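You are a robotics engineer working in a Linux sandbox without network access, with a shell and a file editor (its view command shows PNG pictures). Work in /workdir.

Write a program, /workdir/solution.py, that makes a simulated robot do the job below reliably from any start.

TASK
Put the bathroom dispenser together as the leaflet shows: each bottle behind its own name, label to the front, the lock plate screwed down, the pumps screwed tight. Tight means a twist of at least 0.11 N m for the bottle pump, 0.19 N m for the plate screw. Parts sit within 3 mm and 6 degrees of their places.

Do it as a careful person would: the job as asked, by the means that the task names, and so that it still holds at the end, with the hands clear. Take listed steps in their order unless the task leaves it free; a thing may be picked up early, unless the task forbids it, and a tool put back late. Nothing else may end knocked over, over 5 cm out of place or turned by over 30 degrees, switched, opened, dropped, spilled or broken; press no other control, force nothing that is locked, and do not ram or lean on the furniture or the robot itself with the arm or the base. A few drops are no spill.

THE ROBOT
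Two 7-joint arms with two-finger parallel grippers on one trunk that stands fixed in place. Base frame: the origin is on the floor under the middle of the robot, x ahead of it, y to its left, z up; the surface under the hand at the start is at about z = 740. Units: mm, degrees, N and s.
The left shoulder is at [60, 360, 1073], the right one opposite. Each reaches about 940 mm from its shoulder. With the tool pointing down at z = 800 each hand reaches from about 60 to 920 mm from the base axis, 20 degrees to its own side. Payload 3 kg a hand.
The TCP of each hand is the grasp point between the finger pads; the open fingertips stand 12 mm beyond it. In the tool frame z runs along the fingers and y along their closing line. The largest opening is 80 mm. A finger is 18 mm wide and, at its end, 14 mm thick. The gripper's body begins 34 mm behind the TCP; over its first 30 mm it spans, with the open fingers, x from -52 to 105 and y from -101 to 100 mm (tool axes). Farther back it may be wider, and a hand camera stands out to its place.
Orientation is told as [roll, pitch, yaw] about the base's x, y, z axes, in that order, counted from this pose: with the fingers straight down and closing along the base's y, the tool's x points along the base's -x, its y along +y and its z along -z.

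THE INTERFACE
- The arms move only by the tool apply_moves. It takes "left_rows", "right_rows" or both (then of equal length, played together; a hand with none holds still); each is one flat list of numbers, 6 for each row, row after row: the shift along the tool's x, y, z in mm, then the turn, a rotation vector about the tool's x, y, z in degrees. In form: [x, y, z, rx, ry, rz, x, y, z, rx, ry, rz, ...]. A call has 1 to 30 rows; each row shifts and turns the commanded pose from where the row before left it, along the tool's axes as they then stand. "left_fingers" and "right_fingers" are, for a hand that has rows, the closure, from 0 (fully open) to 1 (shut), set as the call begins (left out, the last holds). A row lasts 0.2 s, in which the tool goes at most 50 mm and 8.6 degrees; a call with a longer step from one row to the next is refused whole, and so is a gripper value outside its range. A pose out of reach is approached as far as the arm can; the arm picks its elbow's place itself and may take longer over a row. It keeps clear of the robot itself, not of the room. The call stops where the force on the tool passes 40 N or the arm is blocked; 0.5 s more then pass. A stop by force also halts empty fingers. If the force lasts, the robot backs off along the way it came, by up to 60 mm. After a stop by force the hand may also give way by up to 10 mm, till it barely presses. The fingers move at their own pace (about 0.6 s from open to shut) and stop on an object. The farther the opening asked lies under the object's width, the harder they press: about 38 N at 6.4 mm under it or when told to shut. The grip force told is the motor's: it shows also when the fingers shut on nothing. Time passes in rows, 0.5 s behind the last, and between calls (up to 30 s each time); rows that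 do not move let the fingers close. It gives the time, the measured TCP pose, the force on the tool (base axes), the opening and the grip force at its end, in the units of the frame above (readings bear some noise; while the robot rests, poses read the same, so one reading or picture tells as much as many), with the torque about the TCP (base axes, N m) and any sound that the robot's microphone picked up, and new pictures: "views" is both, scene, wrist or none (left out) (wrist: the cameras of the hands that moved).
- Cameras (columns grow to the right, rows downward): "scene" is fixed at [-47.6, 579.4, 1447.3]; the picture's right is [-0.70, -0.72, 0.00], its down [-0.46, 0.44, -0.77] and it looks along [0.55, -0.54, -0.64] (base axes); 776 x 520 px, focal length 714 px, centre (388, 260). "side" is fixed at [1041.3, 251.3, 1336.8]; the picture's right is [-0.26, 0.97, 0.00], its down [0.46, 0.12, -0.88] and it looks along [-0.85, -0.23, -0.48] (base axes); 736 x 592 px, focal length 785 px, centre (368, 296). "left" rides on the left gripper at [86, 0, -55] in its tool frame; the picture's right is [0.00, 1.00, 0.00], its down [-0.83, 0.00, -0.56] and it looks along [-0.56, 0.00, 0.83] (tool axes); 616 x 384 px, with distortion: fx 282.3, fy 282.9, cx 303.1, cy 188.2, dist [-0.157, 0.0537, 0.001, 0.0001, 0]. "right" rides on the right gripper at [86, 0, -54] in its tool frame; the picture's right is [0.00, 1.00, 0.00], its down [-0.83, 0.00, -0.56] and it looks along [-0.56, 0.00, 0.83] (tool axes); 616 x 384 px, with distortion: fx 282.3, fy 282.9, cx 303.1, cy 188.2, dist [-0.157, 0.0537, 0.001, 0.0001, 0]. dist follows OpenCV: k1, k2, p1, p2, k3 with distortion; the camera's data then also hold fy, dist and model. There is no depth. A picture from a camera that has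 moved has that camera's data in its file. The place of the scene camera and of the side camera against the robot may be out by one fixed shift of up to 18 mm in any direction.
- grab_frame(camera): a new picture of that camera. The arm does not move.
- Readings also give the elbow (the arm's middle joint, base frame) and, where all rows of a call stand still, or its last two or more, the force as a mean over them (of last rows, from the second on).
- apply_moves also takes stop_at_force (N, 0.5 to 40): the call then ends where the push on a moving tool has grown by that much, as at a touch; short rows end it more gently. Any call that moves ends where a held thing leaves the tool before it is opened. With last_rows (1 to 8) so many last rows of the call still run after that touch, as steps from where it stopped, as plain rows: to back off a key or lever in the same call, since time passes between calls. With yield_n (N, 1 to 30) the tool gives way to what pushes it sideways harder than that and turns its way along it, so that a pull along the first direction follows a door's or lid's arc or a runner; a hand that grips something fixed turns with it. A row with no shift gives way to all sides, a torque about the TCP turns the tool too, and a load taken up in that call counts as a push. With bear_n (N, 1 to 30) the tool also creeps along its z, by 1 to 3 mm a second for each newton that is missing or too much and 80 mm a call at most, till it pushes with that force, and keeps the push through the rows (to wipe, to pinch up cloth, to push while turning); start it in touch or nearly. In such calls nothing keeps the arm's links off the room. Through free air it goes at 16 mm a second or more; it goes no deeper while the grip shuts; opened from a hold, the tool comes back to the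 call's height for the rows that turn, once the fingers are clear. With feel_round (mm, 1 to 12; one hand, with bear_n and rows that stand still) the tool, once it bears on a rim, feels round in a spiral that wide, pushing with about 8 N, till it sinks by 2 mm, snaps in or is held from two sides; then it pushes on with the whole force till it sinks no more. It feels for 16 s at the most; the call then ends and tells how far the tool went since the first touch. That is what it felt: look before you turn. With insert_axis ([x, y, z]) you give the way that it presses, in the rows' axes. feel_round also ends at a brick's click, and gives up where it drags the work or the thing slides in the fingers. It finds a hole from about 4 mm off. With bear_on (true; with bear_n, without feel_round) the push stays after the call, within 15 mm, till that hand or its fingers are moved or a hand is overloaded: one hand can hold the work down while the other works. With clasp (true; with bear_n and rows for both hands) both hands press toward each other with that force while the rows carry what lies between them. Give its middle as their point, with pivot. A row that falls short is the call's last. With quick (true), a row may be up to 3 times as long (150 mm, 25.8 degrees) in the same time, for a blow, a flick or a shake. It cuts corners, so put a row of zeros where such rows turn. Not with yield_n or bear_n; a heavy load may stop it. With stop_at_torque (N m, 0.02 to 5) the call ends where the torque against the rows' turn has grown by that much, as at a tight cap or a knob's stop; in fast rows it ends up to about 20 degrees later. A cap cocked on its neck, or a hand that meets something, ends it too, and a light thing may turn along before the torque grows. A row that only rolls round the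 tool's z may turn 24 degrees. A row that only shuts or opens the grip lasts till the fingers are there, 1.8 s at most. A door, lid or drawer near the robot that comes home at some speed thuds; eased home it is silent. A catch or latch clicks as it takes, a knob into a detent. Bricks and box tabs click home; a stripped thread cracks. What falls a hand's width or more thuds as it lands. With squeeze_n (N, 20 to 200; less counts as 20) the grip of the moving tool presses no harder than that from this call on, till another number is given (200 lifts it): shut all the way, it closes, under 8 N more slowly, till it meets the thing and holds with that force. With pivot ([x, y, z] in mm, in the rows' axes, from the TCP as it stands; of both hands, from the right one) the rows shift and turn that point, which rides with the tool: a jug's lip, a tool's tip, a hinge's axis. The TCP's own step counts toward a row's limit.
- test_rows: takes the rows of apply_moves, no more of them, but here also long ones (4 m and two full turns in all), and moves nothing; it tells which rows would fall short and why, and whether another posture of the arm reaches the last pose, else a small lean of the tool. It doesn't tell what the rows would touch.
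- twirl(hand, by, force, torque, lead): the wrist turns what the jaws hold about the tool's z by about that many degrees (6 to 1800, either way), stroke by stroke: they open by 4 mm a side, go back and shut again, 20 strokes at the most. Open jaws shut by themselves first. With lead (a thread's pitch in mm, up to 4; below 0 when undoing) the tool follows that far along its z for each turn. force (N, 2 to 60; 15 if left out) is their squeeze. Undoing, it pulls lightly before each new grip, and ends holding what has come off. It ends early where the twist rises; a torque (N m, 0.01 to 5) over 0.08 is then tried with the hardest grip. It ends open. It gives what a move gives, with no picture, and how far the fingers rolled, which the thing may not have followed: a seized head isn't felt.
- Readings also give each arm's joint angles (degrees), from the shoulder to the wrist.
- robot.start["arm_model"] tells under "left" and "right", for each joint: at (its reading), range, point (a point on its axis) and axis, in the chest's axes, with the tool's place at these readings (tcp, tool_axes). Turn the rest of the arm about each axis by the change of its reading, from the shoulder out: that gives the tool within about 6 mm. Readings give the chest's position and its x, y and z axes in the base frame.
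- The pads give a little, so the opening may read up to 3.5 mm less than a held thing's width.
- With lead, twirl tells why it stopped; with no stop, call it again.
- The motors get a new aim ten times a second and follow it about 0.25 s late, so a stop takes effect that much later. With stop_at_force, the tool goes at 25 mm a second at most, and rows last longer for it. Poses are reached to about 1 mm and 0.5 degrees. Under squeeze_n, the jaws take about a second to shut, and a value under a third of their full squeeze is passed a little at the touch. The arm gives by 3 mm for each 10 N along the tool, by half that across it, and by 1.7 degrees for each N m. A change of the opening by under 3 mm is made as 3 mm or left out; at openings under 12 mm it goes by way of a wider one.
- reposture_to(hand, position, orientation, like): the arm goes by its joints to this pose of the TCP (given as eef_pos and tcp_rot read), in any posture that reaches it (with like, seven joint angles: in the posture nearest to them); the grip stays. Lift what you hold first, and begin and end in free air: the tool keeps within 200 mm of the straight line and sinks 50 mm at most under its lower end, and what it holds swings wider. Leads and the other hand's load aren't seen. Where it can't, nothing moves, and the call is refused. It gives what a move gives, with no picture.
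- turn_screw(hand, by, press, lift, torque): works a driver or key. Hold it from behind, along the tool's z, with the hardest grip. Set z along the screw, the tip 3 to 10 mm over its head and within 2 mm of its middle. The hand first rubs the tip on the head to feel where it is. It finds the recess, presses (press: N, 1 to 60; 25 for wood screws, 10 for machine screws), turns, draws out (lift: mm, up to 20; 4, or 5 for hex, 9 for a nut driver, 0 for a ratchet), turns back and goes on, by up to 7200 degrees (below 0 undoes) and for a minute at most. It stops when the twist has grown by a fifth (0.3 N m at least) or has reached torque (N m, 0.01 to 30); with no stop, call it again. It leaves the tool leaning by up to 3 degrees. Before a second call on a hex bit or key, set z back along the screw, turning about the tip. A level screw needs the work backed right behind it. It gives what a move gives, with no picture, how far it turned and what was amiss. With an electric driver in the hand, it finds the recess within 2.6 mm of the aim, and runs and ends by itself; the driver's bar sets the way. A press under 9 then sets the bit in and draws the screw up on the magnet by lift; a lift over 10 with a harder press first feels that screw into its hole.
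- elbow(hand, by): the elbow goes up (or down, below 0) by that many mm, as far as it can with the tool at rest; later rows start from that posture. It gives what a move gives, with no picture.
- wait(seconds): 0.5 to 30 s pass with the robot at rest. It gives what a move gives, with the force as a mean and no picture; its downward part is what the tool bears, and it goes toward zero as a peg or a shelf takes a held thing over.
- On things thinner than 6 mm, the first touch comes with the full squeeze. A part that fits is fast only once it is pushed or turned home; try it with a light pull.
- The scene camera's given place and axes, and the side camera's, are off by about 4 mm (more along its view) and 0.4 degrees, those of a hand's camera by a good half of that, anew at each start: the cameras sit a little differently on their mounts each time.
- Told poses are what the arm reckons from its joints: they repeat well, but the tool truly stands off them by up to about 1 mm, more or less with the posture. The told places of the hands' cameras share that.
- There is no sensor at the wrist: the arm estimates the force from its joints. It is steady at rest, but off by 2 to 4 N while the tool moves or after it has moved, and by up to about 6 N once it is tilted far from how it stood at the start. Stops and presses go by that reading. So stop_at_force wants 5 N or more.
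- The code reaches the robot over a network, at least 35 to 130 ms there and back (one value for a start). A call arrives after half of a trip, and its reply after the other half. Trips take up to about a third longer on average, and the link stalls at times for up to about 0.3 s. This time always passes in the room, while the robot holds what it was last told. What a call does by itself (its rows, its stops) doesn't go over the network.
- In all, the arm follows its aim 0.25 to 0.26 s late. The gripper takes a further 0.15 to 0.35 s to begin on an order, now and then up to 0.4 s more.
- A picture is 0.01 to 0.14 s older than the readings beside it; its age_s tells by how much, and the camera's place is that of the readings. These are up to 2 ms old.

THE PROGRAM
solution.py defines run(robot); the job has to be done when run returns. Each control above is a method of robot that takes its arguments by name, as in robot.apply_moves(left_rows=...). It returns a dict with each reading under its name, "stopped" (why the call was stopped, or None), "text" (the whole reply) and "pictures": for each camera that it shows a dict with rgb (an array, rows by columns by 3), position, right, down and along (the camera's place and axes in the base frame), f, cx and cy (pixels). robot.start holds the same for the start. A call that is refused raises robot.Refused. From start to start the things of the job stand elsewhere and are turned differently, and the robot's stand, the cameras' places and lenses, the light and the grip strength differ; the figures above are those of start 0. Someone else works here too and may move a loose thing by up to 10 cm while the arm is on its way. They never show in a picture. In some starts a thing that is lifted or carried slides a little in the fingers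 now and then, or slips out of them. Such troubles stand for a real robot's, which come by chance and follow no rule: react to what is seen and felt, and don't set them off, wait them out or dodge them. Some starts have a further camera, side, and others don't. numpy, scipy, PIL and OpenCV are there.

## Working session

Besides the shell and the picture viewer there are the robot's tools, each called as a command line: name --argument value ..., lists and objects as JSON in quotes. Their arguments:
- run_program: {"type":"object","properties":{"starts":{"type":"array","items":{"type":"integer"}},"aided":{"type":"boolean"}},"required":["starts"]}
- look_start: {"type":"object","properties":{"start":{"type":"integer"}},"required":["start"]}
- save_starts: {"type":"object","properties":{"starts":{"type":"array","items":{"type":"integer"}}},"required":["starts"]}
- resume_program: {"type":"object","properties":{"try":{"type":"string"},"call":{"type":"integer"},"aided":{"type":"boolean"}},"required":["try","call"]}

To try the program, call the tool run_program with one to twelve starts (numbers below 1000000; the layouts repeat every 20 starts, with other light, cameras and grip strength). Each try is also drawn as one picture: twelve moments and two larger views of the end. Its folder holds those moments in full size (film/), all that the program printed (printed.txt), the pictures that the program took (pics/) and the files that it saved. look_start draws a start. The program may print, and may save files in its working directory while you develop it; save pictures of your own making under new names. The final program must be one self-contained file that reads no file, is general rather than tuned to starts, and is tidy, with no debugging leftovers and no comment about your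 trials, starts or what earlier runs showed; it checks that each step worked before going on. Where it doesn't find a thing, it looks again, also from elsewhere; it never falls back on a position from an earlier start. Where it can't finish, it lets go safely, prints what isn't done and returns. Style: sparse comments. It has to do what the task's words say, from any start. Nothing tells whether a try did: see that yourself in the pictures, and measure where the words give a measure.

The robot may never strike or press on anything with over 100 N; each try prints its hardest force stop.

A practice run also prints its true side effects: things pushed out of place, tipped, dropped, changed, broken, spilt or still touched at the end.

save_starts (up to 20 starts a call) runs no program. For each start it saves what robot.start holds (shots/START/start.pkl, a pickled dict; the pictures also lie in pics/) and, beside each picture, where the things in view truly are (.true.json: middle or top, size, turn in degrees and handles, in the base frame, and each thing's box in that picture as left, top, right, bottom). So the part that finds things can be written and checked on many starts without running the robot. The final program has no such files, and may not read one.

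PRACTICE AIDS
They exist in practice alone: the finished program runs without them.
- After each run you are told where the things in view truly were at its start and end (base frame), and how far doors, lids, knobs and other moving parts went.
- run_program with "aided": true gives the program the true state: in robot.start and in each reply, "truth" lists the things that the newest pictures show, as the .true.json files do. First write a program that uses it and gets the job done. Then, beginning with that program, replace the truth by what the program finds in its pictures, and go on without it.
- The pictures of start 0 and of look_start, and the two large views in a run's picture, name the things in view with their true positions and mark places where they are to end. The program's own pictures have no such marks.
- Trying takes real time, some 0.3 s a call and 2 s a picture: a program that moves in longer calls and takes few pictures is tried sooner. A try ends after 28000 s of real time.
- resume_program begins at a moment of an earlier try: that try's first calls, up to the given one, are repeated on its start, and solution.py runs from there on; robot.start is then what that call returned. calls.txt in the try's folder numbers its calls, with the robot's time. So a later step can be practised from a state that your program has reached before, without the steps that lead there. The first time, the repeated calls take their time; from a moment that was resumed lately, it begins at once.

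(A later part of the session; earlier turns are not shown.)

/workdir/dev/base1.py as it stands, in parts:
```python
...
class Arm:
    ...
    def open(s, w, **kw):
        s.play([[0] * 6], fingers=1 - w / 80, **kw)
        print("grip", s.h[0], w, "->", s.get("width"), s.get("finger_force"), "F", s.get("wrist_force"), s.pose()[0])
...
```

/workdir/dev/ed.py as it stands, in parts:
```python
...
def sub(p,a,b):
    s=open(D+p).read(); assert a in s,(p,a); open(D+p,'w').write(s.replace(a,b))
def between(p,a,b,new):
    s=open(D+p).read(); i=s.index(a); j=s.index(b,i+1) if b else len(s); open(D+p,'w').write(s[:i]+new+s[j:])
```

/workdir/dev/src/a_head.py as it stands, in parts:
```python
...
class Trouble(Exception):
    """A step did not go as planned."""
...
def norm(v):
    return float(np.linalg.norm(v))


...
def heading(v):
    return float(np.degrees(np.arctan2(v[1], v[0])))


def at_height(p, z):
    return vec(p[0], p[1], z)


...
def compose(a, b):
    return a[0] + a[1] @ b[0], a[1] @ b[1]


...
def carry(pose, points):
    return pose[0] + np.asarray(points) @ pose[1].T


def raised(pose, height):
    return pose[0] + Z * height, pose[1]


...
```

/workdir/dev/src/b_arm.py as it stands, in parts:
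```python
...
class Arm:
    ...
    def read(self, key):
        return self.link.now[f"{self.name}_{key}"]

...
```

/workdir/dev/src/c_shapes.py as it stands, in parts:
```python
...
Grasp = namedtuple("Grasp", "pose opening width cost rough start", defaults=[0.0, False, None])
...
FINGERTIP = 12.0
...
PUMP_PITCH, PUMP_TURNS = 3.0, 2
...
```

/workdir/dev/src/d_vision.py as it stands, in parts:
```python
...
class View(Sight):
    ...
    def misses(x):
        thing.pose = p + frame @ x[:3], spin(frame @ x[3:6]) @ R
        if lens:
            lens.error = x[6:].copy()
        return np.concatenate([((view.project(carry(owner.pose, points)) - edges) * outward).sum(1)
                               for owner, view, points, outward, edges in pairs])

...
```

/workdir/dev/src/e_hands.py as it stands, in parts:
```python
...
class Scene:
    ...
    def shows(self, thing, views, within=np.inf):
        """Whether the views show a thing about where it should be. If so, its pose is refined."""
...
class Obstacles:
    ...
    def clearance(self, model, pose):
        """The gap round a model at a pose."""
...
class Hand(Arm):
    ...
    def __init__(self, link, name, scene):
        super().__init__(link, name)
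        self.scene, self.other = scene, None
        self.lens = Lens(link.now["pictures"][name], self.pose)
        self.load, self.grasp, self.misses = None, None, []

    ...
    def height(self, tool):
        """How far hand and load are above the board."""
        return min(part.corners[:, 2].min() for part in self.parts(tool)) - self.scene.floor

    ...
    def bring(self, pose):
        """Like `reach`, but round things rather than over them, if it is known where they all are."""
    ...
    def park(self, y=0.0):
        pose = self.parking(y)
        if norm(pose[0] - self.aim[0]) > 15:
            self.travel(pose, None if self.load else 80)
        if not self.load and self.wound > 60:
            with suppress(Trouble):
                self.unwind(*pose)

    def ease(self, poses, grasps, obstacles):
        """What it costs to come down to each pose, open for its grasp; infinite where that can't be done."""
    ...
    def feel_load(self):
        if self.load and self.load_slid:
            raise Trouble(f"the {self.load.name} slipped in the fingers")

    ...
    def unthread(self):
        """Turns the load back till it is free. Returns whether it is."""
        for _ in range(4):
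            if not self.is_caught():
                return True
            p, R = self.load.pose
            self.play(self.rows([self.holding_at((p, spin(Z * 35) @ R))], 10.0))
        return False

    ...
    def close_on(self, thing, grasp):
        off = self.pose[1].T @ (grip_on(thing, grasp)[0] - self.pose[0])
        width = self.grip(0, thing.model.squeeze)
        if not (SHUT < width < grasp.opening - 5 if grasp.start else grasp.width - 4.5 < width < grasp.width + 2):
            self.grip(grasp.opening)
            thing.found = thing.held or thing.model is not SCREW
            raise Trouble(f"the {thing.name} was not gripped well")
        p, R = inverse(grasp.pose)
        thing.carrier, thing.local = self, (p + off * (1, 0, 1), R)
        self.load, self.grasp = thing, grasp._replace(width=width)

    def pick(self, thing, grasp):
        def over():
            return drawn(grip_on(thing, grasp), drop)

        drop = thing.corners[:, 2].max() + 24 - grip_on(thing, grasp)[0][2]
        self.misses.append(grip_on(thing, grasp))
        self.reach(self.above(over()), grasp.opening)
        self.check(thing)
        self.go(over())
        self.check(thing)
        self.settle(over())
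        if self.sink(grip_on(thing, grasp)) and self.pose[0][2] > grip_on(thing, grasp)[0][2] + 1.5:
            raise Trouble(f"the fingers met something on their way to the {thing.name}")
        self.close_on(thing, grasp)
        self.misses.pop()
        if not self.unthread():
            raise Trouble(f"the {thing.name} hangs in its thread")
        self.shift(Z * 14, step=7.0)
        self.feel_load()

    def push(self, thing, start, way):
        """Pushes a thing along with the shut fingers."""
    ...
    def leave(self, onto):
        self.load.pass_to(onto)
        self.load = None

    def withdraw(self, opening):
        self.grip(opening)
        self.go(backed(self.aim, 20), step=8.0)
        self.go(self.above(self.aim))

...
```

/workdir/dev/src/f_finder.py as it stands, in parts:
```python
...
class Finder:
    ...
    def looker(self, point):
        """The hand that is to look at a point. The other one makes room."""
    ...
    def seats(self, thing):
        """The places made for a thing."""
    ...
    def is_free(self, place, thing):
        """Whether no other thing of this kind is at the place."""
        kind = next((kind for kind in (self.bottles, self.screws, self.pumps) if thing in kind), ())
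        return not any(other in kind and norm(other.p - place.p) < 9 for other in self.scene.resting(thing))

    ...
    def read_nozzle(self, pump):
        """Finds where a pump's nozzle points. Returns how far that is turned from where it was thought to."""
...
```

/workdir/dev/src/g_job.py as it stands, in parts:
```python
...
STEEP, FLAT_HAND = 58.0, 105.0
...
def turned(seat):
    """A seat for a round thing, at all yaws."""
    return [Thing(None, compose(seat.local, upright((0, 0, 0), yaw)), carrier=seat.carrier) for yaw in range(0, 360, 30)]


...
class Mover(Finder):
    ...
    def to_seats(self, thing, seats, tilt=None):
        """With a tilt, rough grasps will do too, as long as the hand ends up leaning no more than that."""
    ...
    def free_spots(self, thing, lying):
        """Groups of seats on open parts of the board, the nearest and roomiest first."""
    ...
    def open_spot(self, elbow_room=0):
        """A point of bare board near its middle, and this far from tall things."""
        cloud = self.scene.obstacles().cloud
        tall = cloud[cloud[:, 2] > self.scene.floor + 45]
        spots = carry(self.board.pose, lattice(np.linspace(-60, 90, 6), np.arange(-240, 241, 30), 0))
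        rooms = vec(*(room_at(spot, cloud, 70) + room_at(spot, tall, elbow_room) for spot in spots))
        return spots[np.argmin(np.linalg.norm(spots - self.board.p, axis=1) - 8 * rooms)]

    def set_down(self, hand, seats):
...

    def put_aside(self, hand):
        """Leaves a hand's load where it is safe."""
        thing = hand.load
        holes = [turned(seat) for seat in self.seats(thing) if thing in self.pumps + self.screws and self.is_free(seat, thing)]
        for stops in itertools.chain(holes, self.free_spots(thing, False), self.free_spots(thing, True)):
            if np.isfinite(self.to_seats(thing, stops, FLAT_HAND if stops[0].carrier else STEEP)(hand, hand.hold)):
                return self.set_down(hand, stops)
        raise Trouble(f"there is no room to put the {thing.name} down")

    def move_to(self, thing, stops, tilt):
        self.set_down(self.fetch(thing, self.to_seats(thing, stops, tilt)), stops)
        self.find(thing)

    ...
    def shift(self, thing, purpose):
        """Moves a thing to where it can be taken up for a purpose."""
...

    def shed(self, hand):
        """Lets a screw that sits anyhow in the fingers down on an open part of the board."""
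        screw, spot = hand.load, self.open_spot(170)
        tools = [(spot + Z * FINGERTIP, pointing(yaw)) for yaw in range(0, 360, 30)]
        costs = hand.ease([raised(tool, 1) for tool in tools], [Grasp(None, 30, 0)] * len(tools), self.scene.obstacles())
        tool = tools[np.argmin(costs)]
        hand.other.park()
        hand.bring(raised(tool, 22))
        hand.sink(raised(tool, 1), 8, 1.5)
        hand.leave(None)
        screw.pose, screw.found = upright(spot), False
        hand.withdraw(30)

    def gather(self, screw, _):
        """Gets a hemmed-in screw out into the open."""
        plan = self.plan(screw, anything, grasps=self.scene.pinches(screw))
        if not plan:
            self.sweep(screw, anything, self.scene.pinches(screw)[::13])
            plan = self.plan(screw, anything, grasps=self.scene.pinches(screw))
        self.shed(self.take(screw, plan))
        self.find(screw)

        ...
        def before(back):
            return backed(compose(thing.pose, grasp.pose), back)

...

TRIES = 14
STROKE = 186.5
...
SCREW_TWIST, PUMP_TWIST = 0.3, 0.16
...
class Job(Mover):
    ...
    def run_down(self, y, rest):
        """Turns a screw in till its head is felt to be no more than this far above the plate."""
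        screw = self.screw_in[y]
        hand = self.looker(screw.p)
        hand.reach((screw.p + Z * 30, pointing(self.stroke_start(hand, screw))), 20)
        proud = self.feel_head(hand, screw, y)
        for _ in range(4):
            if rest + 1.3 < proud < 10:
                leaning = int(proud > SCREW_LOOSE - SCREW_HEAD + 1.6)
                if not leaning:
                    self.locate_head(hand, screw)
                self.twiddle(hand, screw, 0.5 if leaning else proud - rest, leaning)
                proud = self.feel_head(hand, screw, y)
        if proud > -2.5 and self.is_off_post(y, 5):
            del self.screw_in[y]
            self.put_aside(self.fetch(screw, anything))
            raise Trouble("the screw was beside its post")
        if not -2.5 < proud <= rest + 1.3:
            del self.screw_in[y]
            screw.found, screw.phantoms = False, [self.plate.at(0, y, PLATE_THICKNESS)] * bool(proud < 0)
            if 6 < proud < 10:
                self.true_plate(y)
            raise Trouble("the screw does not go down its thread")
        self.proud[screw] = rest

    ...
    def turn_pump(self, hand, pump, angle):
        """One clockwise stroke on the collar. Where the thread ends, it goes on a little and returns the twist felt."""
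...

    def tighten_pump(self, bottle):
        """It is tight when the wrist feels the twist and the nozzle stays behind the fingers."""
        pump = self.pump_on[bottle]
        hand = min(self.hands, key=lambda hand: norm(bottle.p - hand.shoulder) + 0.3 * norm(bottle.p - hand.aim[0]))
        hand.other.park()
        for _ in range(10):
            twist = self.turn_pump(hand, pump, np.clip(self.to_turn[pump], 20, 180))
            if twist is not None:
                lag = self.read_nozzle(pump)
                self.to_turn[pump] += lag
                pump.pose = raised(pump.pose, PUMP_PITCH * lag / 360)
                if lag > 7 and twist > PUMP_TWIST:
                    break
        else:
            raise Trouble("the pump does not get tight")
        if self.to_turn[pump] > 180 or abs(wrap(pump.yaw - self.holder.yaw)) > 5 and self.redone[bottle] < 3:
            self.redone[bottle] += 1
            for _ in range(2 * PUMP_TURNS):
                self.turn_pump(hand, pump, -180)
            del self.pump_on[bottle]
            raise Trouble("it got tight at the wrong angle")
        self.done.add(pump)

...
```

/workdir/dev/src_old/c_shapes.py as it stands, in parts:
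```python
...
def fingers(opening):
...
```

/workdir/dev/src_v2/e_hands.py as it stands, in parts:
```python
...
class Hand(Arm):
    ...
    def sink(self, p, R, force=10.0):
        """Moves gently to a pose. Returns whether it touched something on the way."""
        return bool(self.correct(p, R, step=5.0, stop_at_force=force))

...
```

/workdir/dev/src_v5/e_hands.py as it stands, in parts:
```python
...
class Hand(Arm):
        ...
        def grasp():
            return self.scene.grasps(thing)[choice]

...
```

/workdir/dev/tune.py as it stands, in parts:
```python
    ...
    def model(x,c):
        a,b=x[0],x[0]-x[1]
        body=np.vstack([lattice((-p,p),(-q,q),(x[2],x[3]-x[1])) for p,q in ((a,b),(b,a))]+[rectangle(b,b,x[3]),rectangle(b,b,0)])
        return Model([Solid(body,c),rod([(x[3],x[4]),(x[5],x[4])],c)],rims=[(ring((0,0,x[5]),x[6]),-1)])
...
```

```bash
cd /workdir/dev; cat src/f_finder.py; sed -n 292,342p src/e_hands.py
```

```text
# ---------------------------------------------------------------- finding things

class Finder:
    """Knows the parts of the job, and finds them with the hands' cameras."""

    def __init__(self, link):
        self.scene = scene = Scene()
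        self.hands = self.right, self.left = Hand(link, "right", scene), Hand(link, "left", scene)
        self.left.other, self.right.other = self.right, self.left
        self.board = scene.board
        self.holder, self.plate = scene.add(HOLDER, "holder"), scene.add(PLATE, "lock plate")
        self.driver = scene.add(DRIVER, "screwdriver")
        self.bottles = [scene.add(model, f"{name} bottle") for name, model in BOTTLES.items()]
        self.screws = [scene.add(SCREW, "screw") for _ in POSTS]
        self.pumps = [scene.add(PUMP, "pump") for _ in POCKETS]
        self.pocket, self.labelled = {}, set()

    def survey(self):
        for hand in self.hands:
            hand.park()
        overviews = self.find_board()
        self.place_leaflet(overviews)
        for hand, zones in ((self.right, [(-220, self.pumps)]),
                            (self.left, [(230, self.bottles), (70, [self.driver, *self.screws])])):
            overviews += self.calibrate(hand)
            self.place_leaflet(overviews)
            views = []
            for y, things in zones:
                centre = self.board.at(0, y, 0)
                views += self.scan(hand, centre)
                for thing in things:
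                    thing.pose = upright(centre)
                    self.spot(thing, views, centre, (160, 190))
            for bottle in self.bottles:
                if bottle.found and not bottle.lies and self.scene.refit(bottle, views) > GOOD_MATCH:
                    self.judge_label(bottle, views)
        self.read_tags()

    def overview(self, hand, at):
        hand.other.park()
        return hand.view_from(hand.viewpoint(at, 470, 0, 22))

    def find_board(self):
        for hand, y in ((self.right, -80), (self.left, 120), (self.right, -250), (self.left, -40)):
            centre = vec(480, y, self.scene.floor)
            views = [self.overview(hand, centre)]
            if self.spot(self.board, views, centre, (220, 260)):
                self.scene.fixtures.found = True
                if all(self.spot(thing, views, self.board.p, (150, 340)) for thing in (self.holder, self.plate)):
                    return views
        raise Trouble("the board with the holder and the plate was not found")

    def place_leaflet(self, views):
        """It stands behind the board, more or less to one side."""
        leaflet, stance = self.scene.leaflet, Stance(self.board.R, 0, (0,))
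        _, leaflet.pose = search(LEAFLET, [stance], views, self.board.p, (0, 120), self.scene.resting(leaflet))[0][0]
        leaflet.found = True

    def calibrate(self, hand):
        """Corrects the camera's mount from views of the plate from opposite sides, and returns them."""
        for _ in range(3):
            views = [self.overview(hand, self.plate.p)]
            if self.scene.refit(self.plate, views) < GOOD_MATCH / 2:
                self.spot(self.plate, views, self.board.p, (150, 340))
            views += [hand.view_from(hand.viewpoint(self.plate.at(20, 0, 10), 240, yaw)) for yaw in (0, -170 * hand.side)]
            height = self.plate.p[2]
            if fit(self.plate, views, self.scene.resting(), FLAT + vec(0, 0, 5, 0, 0, 0), LEVEL,
                   (8, 6, 4, 3, 2, 2, 2), hand.lens) > GOOD_MATCH:
                rise = (self.plate.p[2] - height) * (1 if hand is self.right else 0.5)
                self.plate.pose = at_height(self.plate.p, height), self.plate.R
                self.scene.floor += rise
                for thing in (self.board, *self.scene.things):
                    if not thing.carrier:
                        thing.pose = thing.p + Z * rise, thing.R
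                for thing in (self.board, self.holder):
                    self.scene.refit(thing, views)
                return views
            hand.lens.error = np.zeros(6)
        raise Trouble(f"the {hand.name} camera did not show the plate clearly")

    def read_tags(self):
        """Gives each bottle the pocket whose name tag has its colour."""
        tags = {y: carry(self.holder.pose, NAME_TAG + (-0.5, y, 0)) for y in POCKETS}
        hand = self.looker(self.holder.p)
        views = [hand.look_at(np.vstack(list(tags.values())), self.holder, facing=-self.holder.R[:, 0])]
        share = {(bottle, y): share_of(bottle.model.solids[0].colour, tags[y], views).mean()
                 for bottle in self.bottles for y in POCKETS}
        order = max(itertools.permutations(POCKETS), key=lambda ys: sum(share[pair] for pair in zip(self.bottles, ys)))
        self.pocket = dict(zip(self.bottles, order))

    def looker(self, point):
        """The hand that is to look at a point. The other one makes room."""
        def effort(hand):
            busy = hand.load and hand.side * (point - self.board.p)[1] < 170
            return norm(point - hand.shoulder) + 350 * bool(busy) + 0.2 * norm(point - hand.aim[0])

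        hand = min(self.hands, key=effort)
        hand.other.park()
        return hand

    def scan(self, hand, centre):
        area = centre + lattice(np.linspace(-120, 120, 5), np.linspace(-100, 100, 5), 15)
        views = []
        for _ in range(3):
            views.append(hand.look_at(area, unlike=views, distances=(280, 330)))
        return views

    def seats(self, thing):
        """The places made for a thing."""
        if thing in self.pumps:
            seats = [self.board.seat(*at, STAND_HEIGHT + PUMP_STANDING) for at in STANDS]
            return seats + [bottle.seat(0, 0, BOTTLE_HEIGHT + PUMP_LOOSE) for bottle in self.bottles
                            if bottle.carrier is self.holder]
        if thing in self.screws:
            seats = [self.board.seat(*at, BLOCK_HEIGHT + SCREW_HEAD) for at in SCREW_HOLES]
            return seats + [self.plate.seat(0, y, PLATE_THICKNESS + SCREW_LOOSE) for y in POSTS
                            if self.plate.carrier is self.holder]
        if thing in self.bottles:
            return [self.holder.seat(0, y, POCKET_FLOOR) for y in POCKETS]
        return [self.holder.seat(0, 0, POST_HEIGHT)] if thing is self.plate else []

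    def is_free(self, place, thing):
        """Whether no other thing of this kind is at the place."""
        kind = next((kind for kind in (self.bottles, self.screws, self.pumps) if thing in kind), ())
        return not any(other in kind and norm(other.p - place.p) < 9 for other in self.scene.resting(thing))

    def can_rest(self, thing, others, slack=0):
        """Whether a loose thing's pose is borne by something, and not inside anything firm."""
        above = self.scene.over_ground(thing.corners)
        if above < -14 or any(other.contains(thing.marks, 3 + slack) for other in others if other.model is not LEAFLET):
            return False
        return above < 5 + slack or Obstacles(others).clearance(thing.model, thing.pose) < 5 + slack

    def spot(self, thing, views, centre, half=(220, 140), tumbled=False):
        """Searches the views for a thing: in its seats, on the board, perhaps askew. Returns whether it shows."""
        best = GOOD_MATCH, thing.carrier, thing.local
        thing.found = False
        self.labelled.discard(thing)
        others = [other for other in self.scene.resting() if not other.rides_on(thing)]
        look = partial(search, thing.model, views=views, centre=at_height(centre, self.scene.floor), half=half, others=others)

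        def guesses():
            seats = [seat for seat in self.seats(thing) if np.all(np.abs(seat.p - centre)[:2] < half)]
            seats = [seat for seat in seats if self.is_free(seat, thing)]
            yield [(seat.carrier, seat.pose) for seat in seats], False
            if tumbled and thing in self.pumps:
                yield [(seat.carrier, raised(seat.pose, rise)) for seat in seats for rise in (6, 14, 22)], True
            if thing in self.screws and self.plate.carrier is self.holder:
                tilt, height, _ = SCREW.stances[1]
                places = carry(self.plate.pose, lattice((-13, 0, 13), np.linspace(-128, 128, 17), PLATE_THICKNESS + height))
                yield [(None, (place - tilt @ SCREW.middle * (1, 1, 0), tilt)) for place in places], False
            for rank in zip(*look(thing.model.stances)):
                yield [(None, pose) for _, pose in rank], False
            if tumbled and thing.model not in (HOLDER, SCREW):
                by_leaflet = look(thing.model.stances, others=[other for other in others if other.model is not LEAFLET])
                yield [(None, pose) for _, pose in itertools.chain(*by_leaflet)], True
                ranked = sorted(itertools.chain(*look(thing.model.tumbles, fineness=30)), key=lambda entry: -entry[0])
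                borne = (pose for _, pose in ranked if self.can_rest(Thing(thing.model, pose), others, 10))
                yield [(None, pose) for pose in itertools.islice(borne, 24)], True

        for poses, askew in guesses():
            for thing.carrier, pose in poses:
                thing.pose = pose
                if askew:
                    match = fit(thing, views, others, ASKEW, reaches=WIDE) - 0.1
                else:
                    match = self.scene.refit(thing, views)
                match -= 0.2 * thing.suspect
                slack = 5 * (askew and match > SURE_MATCH)
                if match > best[0] and self.is_free(thing, thing) and (
                        norm(thing.p - pose[0]) < 12 if thing.carrier else self.can_rest(thing, others, slack)):
                    best = match, thing.carrier, thing.local
            if best[0] > SURE_MATCH:
                break
        thing.match, thing.carrier, thing.local = best
        thing.found = thing.match > GOOD_MATCH
        return thing.found

    def confirm(self, thing):
        """Looks at a thing where it should be. Returns whether it is there."""
        hand, views = self.looker(thing.p), []
        for _ in range(2):
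            views.append(hand.look_at(thing.marks, thing, views))
            if self.scene.shows(thing, views[-1:]) and thing.match > GOOD_MATCH + 0.2 * thing.suspect:
                return True
        return False

    def find(self, thing):
        if not (thing.held or thing.found and self.confirm(thing) or self.look_for(thing)):
            thing.found = False
            raise Trouble(f"the {thing.name} was not found")
        if thing in self.pumps and thing.fallen and not thing.held:
            self.read_nozzle(thing)
        if thing is self.driver and not thing.held:
            thing.pose = thing.p, thing.R @ spin(Z * thing.roll)

    def look_for(self, thing):
        thing.found = False
        zones = sorted((self.board.at(0, y, 0) for y in (-220, 0, 220)), key=lambda zone: norm(zone - thing.p))
        return any(self.spot(thing, self.scan(self.looker(centre), centre), centre, tumbled=True) and self.confirm(thing)
                   for centre in [at_height(thing.middle, self.scene.floor), *zones])

    def read_nozzle(self, pump):
        """Finds where a pump's nozzle points. Returns how far that is turned from where it was thought to."""
        hand, views, before = self.looker(pump.p), [], pump.R
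        for pitches in [(0, -14)] * 3 if pump.fallen else [(12, 5)] * 2:
            views.append(hand.look_at(ring(pump.at(0, 0, 25), 28), pump, views, distances=(180,), pitches=pitches))
        if not self.scene.shows(pump, views):
            raise Trouble("the pump is not where it was")
        nozzles = [Thing(NOZZLE, (pump.p, pump.R @ spin(Z * turn))) for turn in range(0, 360, 4)]
        nozzles = [nozzle for nozzle in nozzles if self.scene.over_ground(nozzle.corners) > -2] or nozzles[:1]
        for nozzle in nozzles:
            fit(nozzle, views, self.scene.resting(pump) * pump.fallen, vec(0, 0, 0, 0, 0, 2), pump.R, (2, 2))
        pump.pose = max(nozzles, key=lambda nozzle: nozzle.match).pose
        return heading(before.T @ pump.R[:, 0])

    def faces(self, bottle, views):
        """For each side of a bottle that the views show, how much print it bears."""
        found = {}
        for yaw, view in itertools.product(SIDES, views):
            pose = compose(bottle.pose, upright((0, 0, 0), yaw))
            points = carry(pose, LABEL)
            few = points[::4, ::4].reshape(-1, 3)
            facing = unit(few.mean(0) - view.eye[0]) @ pose[1][:, 0]
            if facing > 0.3 and view.sees(few, self.scene.resting(), bottle).mean() > 0.9:
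                found[yaw] = max(found.get(yaw, 0), lettering(view, points))
        return found

    def judge_label(self, bottle, views):
        """Turns a bottle's frame so that the label is on its -x side, if the views tell. Returns the unseen sides."""
        faces = self.faces(bottle, views)
        unseen = [yaw for yaw in SIDES if yaw not in faces]
        printed = max(faces.values(), default=0) > PRINTED
        if printed or len(unseen) <= 1:
            yaw = max(faces, key=faces.get) if printed or not unseen else unseen[0]
            bottle.pose = compose(bottle.pose, upright((0, 0, 0), yaw))
            self.labelled.add(bottle)
        return unseen

    def look_at_side(self, bottle, yaw):
        pose = compose(bottle.pose, upright((0, 0, 0), yaw))
        points = carry(pose, LABEL[::6, ::6].reshape(-1, 3))
        return self.looker(bottle.p).look_at(points, bottle, facing=-pose[1][:, 0])

    def read_label(self, bottle):
        views, unseen = [], SIDES
        for yaw in sorted(SIDES, key=lambda yaw: abs(wrap(bottle.yaw + yaw - 180))):
            if bottle not in self.labelled and yaw in unseen:
                views.append(self.look_at_side(bottle, yaw))
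                unseen = self.judge_label(bottle, views)
        if bottle not in self.labelled:
            bottle.pose = compose(bottle.pose, upright((0, 0, 0), unseen[0]))
            self.labelled.add(bottle)
            self.sink((p + max(ways, key=lambda by: min(8, gap(by, 160)) - norm(by) / 10), R))

    def bring(self, pose):
        """Like `reach`, but round things rather than over them, if it is known where they all are."""
        if -self.side * pose[0][1] > ACROSS:
            self.other.park(pose[0][1])
        obstacles, known = self.scene.obstacles(), {}
        if self.load.crosswise and self.height(self.aim) < 40:
            self.sidestep(obstacles)

        def clear(start, goal):
            key = np.round(np.vstack([*start, *goal]), 2).tobytes()
            if key not in known:
                known[key] = self.is_clear(start, goal, obstacles)
            return known[key]

        all_found = all(thing.found or thing.held or thing.model is SCREW for thing in self.scene.things)
        for way in self.low_ways(pose) if all_found and self.height(self.aim) < 130 else ():
            if clear(way[0], way[0]) and all(clear(*leg) for leg in itertools.pairwise(way)):
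                self.go(*way, pose, step=22.0)
                return self.feel_load()
        self.reach(pose)

    def parking(self, y=0.0):
        """A pose that leaves room for the other hand, where it is and at this y. A load stays over the board."""
        if not self.load:
            out = max(ACROSS, self.side * y, self.side * self.other.aim[0][1]) + APART
            return vec(400, self.side * out, 1090), pointing(0)
        spot = np.maximum(self.scene.board.at(-30, self.side * 250, 0), (420, -np.inf, 0))
        turns = [spin(Z * yaw) @ self.aim[1] for yaw in sorted(range(-180, 180, 30), key=abs)]
        poses = [self.above((spot, R)) for R in turns if self.side * R[1, 2] < 0.2]
        return poses[np.argmax(self.room(poses) > 8)]

    def park(self, y=0.0):
        pose = self.parking(y)
        if norm(pose[0] - self.aim[0]) > 15:
            self.travel(pose, None if self.load else 80)
        if not self.load and self.wound > 60:
            with suppress(Trouble):
                self.unwind(*pose)

    def ease(self, poses, grasps, obstacles):
        """What it costs to come down to each pose, open for its grasp; infinite where that can't be done."""
        costs, fair = np.full(len(poses), np.inf), {}
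        for i, ((p, R), grasp) in enumerate(zip(poses, grasps)):
            across, wrist = -self.side * p[1], p - WRIST_BACK * R[:, 2]
            from_own = min(norm((point - self.shoulder)[:2]) for point in (p, wrist))
            missed = sum(norm(p - miss[0]) < 20 and norm(R - miss[1]) < 0.6 for miss in self.misses)
            if (across < ACROSS + 110 * (not self.other.load) and self.from_other((p, R)) > 235
                    and from_own > 265 and R[2, 2] < 0.3 and R[2, 0] > -0.9 and missed < 2):
                gap = self.scene.way_down(gripper(grasp.opening), (p, R), obstacles)
```

```bash
cd /workdir/dev; rm -rf src_v17; cp -r src src_v17; cat src/a_head.py | sed -n 1,108p; grep -n "def sink" -A22 src/b_arm.py; grep -n "def grip" -A14 src/b_arm.py; grep -n "^PUMP\b\|^PUMP =\|^NOZZLE\|^SCREW =" -A9 src/c_shapes.py; sed -n 270,284p src/g_job.py; cat src/h_run.py
```

```text
"""Assembles the bathroom dispenser with two arms, guided by the hand cameras.

Lengths are in mm, angles in degrees. A pose is a pair (position, rotation matrix).
"""
import itertools
from collections import Counter, namedtuple
from contextlib import suppress
from functools import cached_property, lru_cache, partial

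import cv2
import numpy as np
from scipy.spatial import ConvexHull
from scipy.spatial.transform import Rotation

X, Y, Z = np.eye(3)
DOWN = np.diag([-1.0, 1.0, -1.0])
STILL = [0.0] * 6


class Trouble(Exception):
    """A step did not go as planned."""


def vec(*values):
    return np.array(values, float)


def norm(v):
    return float(np.linalg.norm(v))


def unit(v):
    return v / np.linalg.norm(v, axis=-1, keepdims=True)


def wrap(angle, period=360.0):
    return (angle + period / 2) % period - period / 2


def spin(rotvec):
    return Rotation.from_rotvec(rotvec, degrees=True).as_matrix()


def rotvec_of(R):
    return Rotation.from_matrix(R).as_rotvec(degrees=True)


def heading(v):
    return float(np.degrees(np.arctan2(v[1], v[0])))


def at_height(p, z):
    return vec(p[0], p[1], z)


def swing_between(a, b):
    """Rotation vector of the least turn that takes direction a to b."""
    axis = np.cross(a, b)
    return axis / max(norm(axis), 1e-9) * np.degrees(np.arctan2(norm(axis), a @ b))


def pointing(yaw, pitch=0.0):
    """Tool pointing down at this yaw, then tipped about its own closing line."""
    return spin(Z * yaw) @ spin(Y * pitch) @ DOWN


def swing_twist(R):
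    swing = swing_between(-Z, R[:, 2])
    return swing, heading((spin(-swing) @ R @ DOWN)[:, 0])


def upright(p, yaw=0.0):
    return vec(*p), spin(Z * yaw)


def compose(a, b):
    return a[0] + a[1] @ b[0], a[1] @ b[1]


def inverse(a):
    return -a[1].T @ a[0], a[1].T


def carry(pose, points):
    return pose[0] + np.asarray(points) @ pose[1].T


def raised(pose, height):
    return pose[0] + Z * height, pose[1]


def drawn(tool, distance):
    """A tool's pose, moved up as steeply as it can without moving along its closing line."""
    p, R = tool
    return p + unit(Z - R[2, 1] * R[:, 1]) * distance, R


def backed(pose, distance):
    return pose[0] - pose[1][:, 2] * distance, pose[1]


def lattice(xs, ys, zs):
    return np.array(list(itertools.product(*map(np.atleast_1d, (xs, ys, zs)))), float)


def ring(centre, radius, n=24):
    angle = np.arange(n) * 2 * np.pi / n
    return vec(*centre) + radius * np.column_stack([np.cos(angle), np.sin(angle), np.zeros(n)])
161:    def sink(self, pose, force=10.0, step=5.0):
162-        """Moves gently to a pose. Returns whether it touched something on the way."""
163-        *rows, last = self.rows([pose], step, 2.0)
164-        return bool(self.play(rows + [last / 2] * 2, stop_at_force=force))
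165-
166-    def grip(self, opening, squeeze=None):
167-        self.play([STILL], opening, **({"squeeze_n": squeeze} if squeeze else {}))
168-        return self.width
169-
170-    def roll(self, angle, step=23.0, **options):
171-        n = int(np.ceil(abs(angle) / step))
172-        return self.play([[0, 0, 0, 0, 0, angle / n]] * n, **options)
173-
174-    def press(self, force, rows=3):
175-        """Bears on what is under the tool. Returns the height at which it rests."""
176-        self.play([STILL] * rows, bear_n=force)
177-        return self.pose[0][2]
178-
179-    def nudge(self, pivot=Z, **options):
180-        """Turns a little, clockwise about the line to the pivot. Returns the torque that is then read."""
181-        self.play([[0, 0, 0, *3.5 * unit(pivot)], STILL, STILL], pivot=pivot, **options)
182-        return self.read("torque")[2]
183-
166:    def grip(self, opening, squeeze=None):
167-        self.play([STILL], opening, **({"squeeze_n": squeeze} if squeeze else {}))
168-        return self.width
169-
170-    def roll(self, angle, step=23.0, **options):
171-        n = int(np.ceil(abs(angle) / step))
172-        return self.play([[0, 0, 0, 0, 0, angle / n]] * n, **options)
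173-
174-    def press(self, force, rows=3):
175-        """Bears on what is under the tool. Returns the height at which it rests."""
176-        self.play([STILL] * rows, bear_n=force)
177-        return self.pose[0][2]
178-
179-    def nudge(self, pivot=Z, **options):
180-        """Turns a little, clockwise about the line to the pivot. Returns the torque that is then read."""
319:NOZZLE = Model([block((-29.5, -10), (-3.5, 3.5), (21, 28))])
320:PUMP = Model(
321-    [rod([(17, 10.5), (27.7, 10.5), (29, 9)], "dark", -1), rod([(3, 5), (17, 5)], "grey", outlined=False),
322-     rod([(-16, 16.5), (2, 16.5), (3, 15.3)], "dark", -1), rod([(-36, 7.25), (-16, 7.25)], "light", 1),
323-     rod([(-PUMP_TUBE, 2.75), (-36, 2.75)], "light", 1), block((-29.5, 0), (-3.5, 3.5), (21, 28), "dark", -1)],
324-    spots=[("dark", 0.4, lattice((-12, 0, 12), 0, (-12, -2))), ("grey", 0.3, lattice((-6, 6), 0, (20, 26))),
325-           ("dark", 0.2, lattice((-19, -22, -25, -28), 0, 24.5)), ("grey", 0.6, lattice(0, 0, np.arange(-104, -20, 8))),
326-           ("grey", -0.4, lattice((-9, 9), 0, np.arange(-104, -40, 16))), ("dark", -0.5, lattice((-24, 24), 0, (-12, -2)))],
327-    stances=[Stance(spin(Y * 90) @ spin(Z * roll), 16.5, range(0, 360, 3)) for roll in (115, -115)],
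328-    grasps=from_above([(0, 0, 0)], (0, 180, 20, 200, -20, 160), 50, 33)
329-    + [Grasp((0 * Z, spin(Y * lean) @ pointing(yaw)), 50, 33, lean / 8) for lean in (15, 25) for yaw in (0, 180)],
--
336:SCREW = Model(
337-    [rod([(-SCREW_HEAD, 4.5), (-0.6, 4.5), (0, 4)], "steel"),
338-     rod([(-SCREW_LENGTH, 1.6), (1 - SCREW_LENGTH, 2.3), (-SCREW_HEAD, 2.3)], "steel", STEEL)],
339-    rims=[(ring((0, 0, 0), 4.3), STEEL)], details=HOLE.rims * 2,
340-    spots=[("steel", 0.5, lattice(0, (-3, 0, 3), -2)), ("steel", 0.5, lattice(0, 0, (-6, -10, -14))),
341-           ("wood", 1.0, lattice(0, (-7, 7), (-10, -14))),
342-           ("wood", 1.0, vec((0, 0, 6), (0, 9, -2), (0, -9, -2), (0, 0, -22)))],
343-    stances=[Stance(tilt, level + height, yaws) for level in (0, BLOCK_HEIGHT)
344-             for tilt, height, yaws in ((LEVEL, SCREW_LENGTH, (0, 90)), (spin(Y * 78), 5.2, range(0, 360, 12)))],
345-    grasps=from_above([(0, 0, 8.7)], [yaw + half for yaw in range(0, 180, 30) for half in (0, 180)], 20, 9),
        """The cost and the pose of the best place over the board for two hands to hold a thing by these grips."""
        scene, obstacles = self.scene, self.scene.obstacles(thing)
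        axes = [grips[hand][1][:, 2] for hand in self.hands]
        middle = np.mean([grips[hand][0] for hand in self.hands], axis=0)
        level = Rotation.align_vectors([(0, 1, -1), (0, -1, -1)], axes)[0].as_matrix()
        poses, costs = [], []
        for x, y, yaw, lean in itertools.product((-75, -45, 0), (-60, 0, 60), (0, 25, -25), (0, 15, -15)):
            R = spin(Z * yaw) @ spin(X * lean) @ level
            p = vec(self.board.p[0] + x, y, 0) - R @ middle
            parts = [Thing(thing.model, (p, R))] + [Thing(gripper(60), compose((p, R), grip)) for grip in grips.values()]
            lowest = min(part.corners[:, 2].min() for part in parts)
            for height in (25, 70, 120, scene.ceiling - scene.floor + 10):
                poses.append((p + Z * (scene.floor + height - lowest), R))
                costs.append((carry(poses[-1], thing.model.middle)[2] - scene.floor) / 10 + 3 * (x < -60))
        tools = [[backed(compose(pose, grips[hand]), back) for pose in poses] for hand in self.hands for back in (0, APPROACH)]


def run(robot):
    job = Job(Link(robot))
    job.assemble()
    undone = [name for name, _ in job.pending()]
    if undone:
        job.give_up()
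        print(f"Not done: {'; '.join(undone)}.")
```

```bash
cd /workdir/dev; cat > e22.py <<'EOF'
exec(open('/workdir/dev/ed.py').read())
sub('g_job.py','''        for _ in range(4):
            if rest + 1.3 < proud < 10:
''','''        for slack in (1.3, 1.3, 2.2, 3):
            if max(rest + 1.3, slack) < proud < 10:
''')
sub('g_job.py','if not -2.5 < proud <= rest + 1.3:','if not -2.5 < proud <= 3.3:')
sub('f_finder.py','''hand, views, before = self.looker(pump.p), [], pump.R
''','''hand, views, before = self.looker(pump.p), [], pump.pose
''')
sub('f_finder.py','''        if not self.scene.shows(pump, views):
            raise Trouble("the pump is not where it was")
        nozzles =''','''        shown = self.scene.shows(pump, views)
        nozzles =''')
sub('f_finder.py','''        return heading(before.T @ pump.R[:, 0])
''','''        if not (shown or self.scene.shows(pump, views)):
            pump.pose = before
            raise Trouble("the pump is not where it was")
        return heading(before[1].T @ pump.R[:, 0])
''')
between('g_job.py','    def tighten_pump(self, bottle):','        else:\n            raise Trouble("the pump does not get tight")','''    def follow_nozzle(self, pump):
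        """Takes a pump's turn from its nozzle. Returns how far that has stayed behind the fingers."""
        lag = self.read_nozzle(pump)
        self.to_turn[pump] += lag
        pump.pose = raised(pump.pose, PUMP_PITCH * lag / 360)
        return lag

    def tighten_pump(self, bottle):
        """It is tight when the wrist feels the twist and the nozzle stays behind the fingers."""
        pump = self.pump_on[bottle]
        if self.to_turn[pump] < 360 * PUMP_TURNS:
            self.follow_nozzle(pump)
        hand = min(self.hands, key=lambda hand: norm(bottle.p - hand.shoulder) + 0.3 * norm(bottle.p - hand.aim[0]))
        hand.other.park()
        for _ in range(10):
            twist = self.turn_pump(hand, pump, np.clip(self.to_turn[pump], 20, 180))
            if twist is not None and self.follow_nozzle(pump) > 7 and twist > PUMP_TWIST:
                break
''')
between('g_job.py','    def put_aside(self, hand):','    def move_to(','''    def put_aside(self, hand):
        """Leaves a hand's load where it is safe. Where that has failed before, it just lets it down."""
        thing, failed, hand.burdened = hand.load, hand.burdened, True
        fits = thing in self.pumps + self.screws and not hand.grasp.rough
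        holes = [turned(seat) for seat in self.seats(thing) if fits and self.is_free(seat, thing)]
        for stops in () if failed else itertools.chain(holes, self.free_spots(thing, False), self.free_spots(thing, True)):
            if np.isfinite(self.to_seats(thing, stops, FLAT_HAND if stops[0].carrier else STEEP)(hand, hand.hold)):
                return self.set_down(hand, stops)
        self.shed(hand)

''')
between('g_job.py','    def shed(self, hand):','    def gather(','''    def shed(self, hand):
        """Lets a thing that sits anyhow in the fingers down on an open part of the board."""
        thing, spot, obstacles = hand.load, self.open_spot(170), self.scene.obstacles()
        middle, opening = carry(thing.local, thing.model.middle), min(80, round(hand.width) + 22)
        tools = [(spot - R @ middle, R) for R in map(pointing, range(0, 360, 30))]
        tools = [raised(tool, 1 - hand.height(tool)) for tool in tools]
        costs = hand.ease(tools, [Grasp(None, opening, 0)] * len(tools), obstacles)
        costs -= [obstacles.clearance(thing.model, compose(tool, thing.local)) / 3 for tool in tools]
        p, R = tools[np.argmin(costs)]
        hand.other.park()
        hand.bring((p + 21 * Z, R))
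        hand.sink((at_height(p, max(p[2] - 24, spot[2] + FINGERTIP + 1)), R), 8, 1.5)
        hand.leave(None)
        thing.found = False
        hand.withdraw(opening)

''')
sub('e_hands.py','self.load, self.grasp, self.misses = None, None, []','self.load, self.grasp, self.burdened, self.misses = None, None, False, []')
sub('e_hands.py','self.load, self.grasp = thing, grasp._replace(width=width)','self.load, self.grasp, self.burdened = thing, grasp._replace(width=width), False')
sub('e_hands.py','''        self.misses.pop()
        if not self.unthread():
            raise Trouble(f"the {thing.name} hangs in its thread")
        self.shift(Z * 14, step=7.0)
        self.feel_load()
''','''        if not self.unthread():
            raise Trouble(f"the {thing.name} hangs in its thread")
        self.shift(Z * 14, step=7.0)
        self.feel_load()
        self.misses.pop()
''')
sub('g_job.py','TRIES = 14','TRIES = 11')
EOF
python e22.py && cd /workdir && dev/mk.sh && python dev/unused.py; grep -n "shed\|put_aside" dev/src/*.py; sed -n 1,60p dev/mock.py
```

```text
2844 solution.py
unused var search score
unused arg anything hand
unused arg anything grasp
undefined set()
dev/src/dbg.py:80:traced(Mover, "hand_over", "set_down", "fetch", "shift", "sweep", "gather", "shed", "shed", "move_to", "put_aside")
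dev/src/g_job.py:117:    def put_aside(self, hand):
dev/src/g_job.py:125:        self.shed(hand)
dev/src/g_job.py:228:    def shed(self, hand):
dev/src/g_job.py:250:        self.shed(self.take(screw, plan))
dev/src/g_job.py:264:            self.put_aside(thing.carrier)
dev/src/g_job.py:390:                self.put_aside(plate.carrier)
dev/src/g_job.py:445:        """Whether the plate has been pushed off a post. A second look has to bear that out."""
dev/src/g_job.py:501:            self.shed(hand)
dev/src/g_job.py:529:            self.shed(hand)
dev/src/g_job.py:595:            self.put_aside(self.fetch(screw, anything))
dev/src/g_job.py:834:            self.put_aside(hand)
# dry run without physics or pictures: checks reach and clearance of the planned moves
exec(open('/workdir/dev/lab.py').read())
import json, traceback
CENTRES={0:(428,50),1:(428,-100),2:(378,-100),3:(378,-50),4:(378,0),5:(478,0),6:(478,50),7:(428,-100),8:(478,-50),9:(528,-100),10:(428,-50),11:(478,-100),12:(428,-100),13:(478,-100),14:(478,-150),15:(478,0),16:(478,-50),17:(578,0),18:(528,-150),19:(528,-150)}
def log(*a):
    if os.environ.get("L") and "low way" in a[0]: print(CUR["step"],*[np.round(x) if not isinstance(x,str) else "" for x in a])
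def st(*a): pass
def checkpoint(*a): pass
def vs_truth(t): return ''
NOTES=[]; CUR=dict(step='')
class Mock:
    class Refused(Exception): pass
    def __init__(s,n):
        s.start=pickle.load(open(f'/workdir/shots/{n}/start.pkl','rb')); s.now=dict(s.start); s.job=None; s.width={}; s.strokes=0; s.seen={}
    def note(s,key,value):
        key=(CUR['step'],key)
        if value<s.seen.get(key,(1e9,))[0]: s.seen[key]=(value,)
    def reposture_to(s,hand,position,orientation,like):
        NOTES.append('UW'); s.now.update({hand+'_eef_pos':position,hand+'_tcp_rot':orientation,hand+'_joint angles':like,'stopped':None}); return dict(s.now)
    def twirl(s,hand,by,force,lead):
        p=s.now[hand+'_eef_pos']; s.now[hand+'_eef_pos']=[p[0],p[1],p[2]-lead*by/360]; return dict(s.now)
    def apply_moves(s,**a):
        h=s.job.left if 'left_rows' in a else s.job.right; n=h.name; rows=np.reshape(a[n+'_rows'],(-1,6)); p,R=h.pose; pivot=vec(*a.get('pivot',(0,0,0)))
        q=np.array([s.now[n+'_joint angles']]); text=''
        if n+'_fingers' in a: s.now[n+'_width']=80*(1-a[n+'_fingers']) if a[n+'_fingers']<1 else s.width.get(n,0)
        obs=[(t,Obstacles([t])) for t in s.job.scene.resting()]
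        other=Obstacles([h.other.body])
        for r in rows:
            if not r.any(): continue
            if norm(r[:3])>50 or (norm(r[3:])>8.6 and (norm(r[3:5])>0 or abs(r[5])>24)): raise s.Refused('row too long %s'%r)
            T=R@spin(r[3:]); p,R=p+R@(r[:3]+pivot)-T@pivot,T
            seed=np.array([h.seed(p,R)]); seed[0,6]=h.wrist_angle(p,R,q[0,6])
            Q,room,elb=h.chain.solve(np.array([p,p]),np.array([R,R]),np.vstack([seed,q]),15)
            k=0 if room[0]>5 and abs(Q[0]-q[0]).max()<40 else 1 if room[1]>=0 else 0
            q=Q[k:k+1]
            if 'bear_n' in a and 'pivot' not in a: p=p-Z*r[5]/120
            if room.max()<2:
                s.note(n+' reach',room.max())
                if os.environ.get('V'): print(CUR['step'],n,p,R[:,2],swing_twist(R)[1],q[0].round())
            for part in h.parts((p,R)):
                for t,o in obs:
                    if t.name=='floor' or norm(t.middle-part.p)<420:
                        g=o.clearance(part.model,part.pose) if part.model is not (h.load and h.load.model) or 'stop_at_force' not in a else 9
                        if g<-2 and t.name=='screw' and os.environ.get('V'): print(CUR['step'],n,p,R[:,2],h.width,t.p,g,[f.name for f in traceback.extract_stack()][-7:-3])
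                        if g<0 and t is not CUR.get('target'): s.note('%s %s hits %s'%(n,'load' if h.load and part.model is h.load.model else 'hand',t.name),g)
            g=other.clearance(gripper(round(h.width)),(p,R))
            if g<25: s.note('hands near',g)
        stopped=None
        if 'stop_at_torque' in a: s.strokes+=1; stopped='torque' if s.strokes%2==0 and 'pivot' in a else None
        s.now.update({n+'_eef_pos':p.tolist(),n+'_tcp_rot':Rotation.from_matrix(R@DOWN).as_euler('xyz',degrees=True).tolist(),n+'_joint angles':q[0].tolist(),'stopped':stopped,'text':text,n+'_torque':[0,0,0.5*('bear_n' in a)],n+'_elbow':[0,0,2000]})
        return dict(s.now)
Hand.view=lambda self: Sight(self.lens,self.pose,self.width,self.in_the_way(self.pose))
def _refit(self,t,v,*a): t.match=1; return 1
Scene.refit=_refit
centre_of=lambda m,g,v,*n: g
Finder.faces=lambda self,b,v:{0:1}
def fit(t,*a,**k): t.match=1; return 1
tip_of=lambda g,*a:g
shank_offset=lambda *a:0
def _rn(self,pump):
```

```bash
cd /workdir; sed -n 60,120p dev/mock.py; cat dev/lab.py | head -20; (timeout 200 python dev/mock.py 4 > /tmp/m4.txt 2>&1 &) ; timeout 200 python dev/mock.py 17 > /tmp/m17.txt 2>&1; sleep 3; tail -15 /tmp/m4.txt /tmp/m17.txt
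```

```text
def _rn(self,pump):
    hand,views=self.looker(pump.p),[]
    for _ in range(2): views.append(hand.look_at(ring(pump.at(0, 0, 25), 28), pump, views, distances=(180,), pitches=(12, 5)))
    if not pump.fallen: pump.pose=(pump.p,spin(Z*0))
    return 20
Finder.read_nozzle=_rn
Job.gauge_bit=lambda *a:None
def _lf(self,t):
    if t.model is SCREW and not t.carrier and not t.lies: t.pose=(at_height(t.p,755.2),spin(Z*np.random.uniform(0,360))@spin(Y*78))
    t.found=True; return True
Finder.look_for=_lf
def _rd(self,y,rest): screw=self.screw_in[y]; hand=self.looker(screw.p); hand.reach((screw.p+Z*30,pointing(self.stroke_start(hand,screw))),20); screw.pose=upright(self.plate.at(0,y,9)); self.proud[screw]=rest
Job.run_down=_rd
_close=Hand.close_on
def _c(self,t,g): self.link.robot.width[self.name]=g.width or 6; return _close(self,t,g)
Hand.close_on=_c
_lower=Hand.lower
def _l(self,pose,*a):
    self.sink(self.holding_at(pose)); return 0.0
Hand.lower=_l
for name in 'seat_bottle lay_plate_aside lay_plate start_screw take_driver return_driver tighten_screw set_pump tighten_pump hand_over'.split():
    def w(f,name=name):
        def g(self,*a):
            old=CUR['step']; CUR['step']=name
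            r=f(self,*a); CUR['step']=old; return r
        return g
    if hasattr(Job,name): setattr(Job,name,w(getattr(Job,name)))
_take=Mover.take
def _t(self,t,plan):
    CUR['target']=t
    if plan: NOTES.append('%s:%s%.1f'%(t.name[:6],plan.hand.name[0],plan.cost))
    return _take(self,t,plan)
Mover.take=_t
def setup(n,rng):
    m=Mock(n); job=Job(Link(m)); m.job=job; B=vec(*CENTRES[n],750); T={}
    for f in glob.glob(f'/workdir/shots/{n}/pics/*.true.json'):
        J=json.load(open(f))
        for t in (J if isinstance(J,list) else J['things']): T[t['name'],tuple(t['centre'])]=t
    def survey():
        for h in job.hands: h.park()
        job.board.pose=upright(B); job.holder.pose=upright(B+(85,0,0)); job.plate.pose=upright(B+(-20,0,12)); job.driver.pose=(B+(-100,42,16.8),spin(Z*-90)@spin(Y*92.8))
        for b,at,y in zip(job.bottles,((-75,300),(70,290),(-10,205)),POCKETS):
            t=[t for (k,_),t in T.items() if k.startswith(b.name[:5]) and 'bottle' in k]
            b.pose=upright(at_height(t[0]['centre'],750) if t else B+(*at,0),(t[0]['yaw']+90 if t and not os.environ.get('RND') else rng.uniform(0,360))); job.pocket[b]=y; job.labelled.add(b)
        ly=[t for (k,_),t in T.items() if 'screw' in k and 'driver' not in k and t['tilt']>30]
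        for s,at in zip(job.screws,SCREW_HOLES): s.pose=upright(B+(*at,20)); s.pass_to(job.board)
        for s,t in zip(job.screws[::-1],ly): s.carrier=None; s.pose=(at_height(t['centre'],755.2),spin(Z*rng.uniform(0,360))@spin(Y*78))
        for s,at in zip(job.pumps,STANDS): s.pose=upright(B+(*at,113)); s.pass_to(job.board)
        for t in job.scene.things+[job.board]: t.found=True
    job.survey=survey
    return m,job
if __name__=='__main__':
  for n in map(int,sys.argv[1:]):
    m,job=setup(n,np.random.default_rng(n+int(os.environ.get('RND',0)))); NOTES.clear(); t0=time.time()
    try: job.assemble()
    except Exception as e: print('   EXC',traceback.format_exc()[-400:] if not isinstance(e,Trouble) else e)
    print('L%d %s %.0fs'%(n,CENTRES[n],time.time()-t0),' '.join(NOTES))
    print('    ','; '.join('%s: %s %.0f'%(*k,v[0]) for k,v in m.seen.items()),flush=True)
# offline bench: loads the sources and the views and fits that a dev run saved
import os; os.environ['OMP_NUM_THREADS']='1'; os.environ['OPENBLAS_NUM_THREADS']='1'
import glob, pickle, sys, time
import numpy as np
np.set_printoptions(suppress=True, precision=2, linewidth=220)
SRC = sorted(glob.glob('/workdir/dev/src/[a-z]_*.py'))
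exec(compile(''.join(open(f).read() for f in SRC), 'src', 'exec'), globals())
def model_of(name):
    if name.endswith(' bottle'): return BOTTLES[name[:-7]]
    return {'board': BOARD, 'stands': FIXTURES, 'leaflet': LEAFLET, 'holder': HOLDER, 'lock plate': PLATE, 'screwdriver': DRIVER, 'screw': SCREW, 'pump': PUMP, 'post': POST_TOP, 'neck': MOUTH, 'screw hole': HOLE}[name]
def rundir(r): return sorted(glob.glob(f'/workdir/runs/{r}*'))[-1] if '_' in str(r) else sorted(glob.glob(f'/workdir/runs/*_start{r}'))[-1]
def fits(run):
    out = []
    with open(rundir(run) + '/fits.pkl', 'rb') as f:
        while True:
            try: out.append(pickle.load(f))
            except EOFError: return out
def load(run, n, error=None, subject=None):
    d = pickle.load(open(f'{rundir(run)}/v{n:03d}.pkl', 'rb')); pic = dict(d['pic'], rgb=cv2.imread(f'{rundir(run)}/v{n:03d}.png')[:, :, ::-1].copy())
    lens = Lens(pic, d['tool']); lens.mount, lens.wood, lens.error = d['mount'], d['wood'], d['error'] if error is None else error
tail: option used in invalid context -- 1
```

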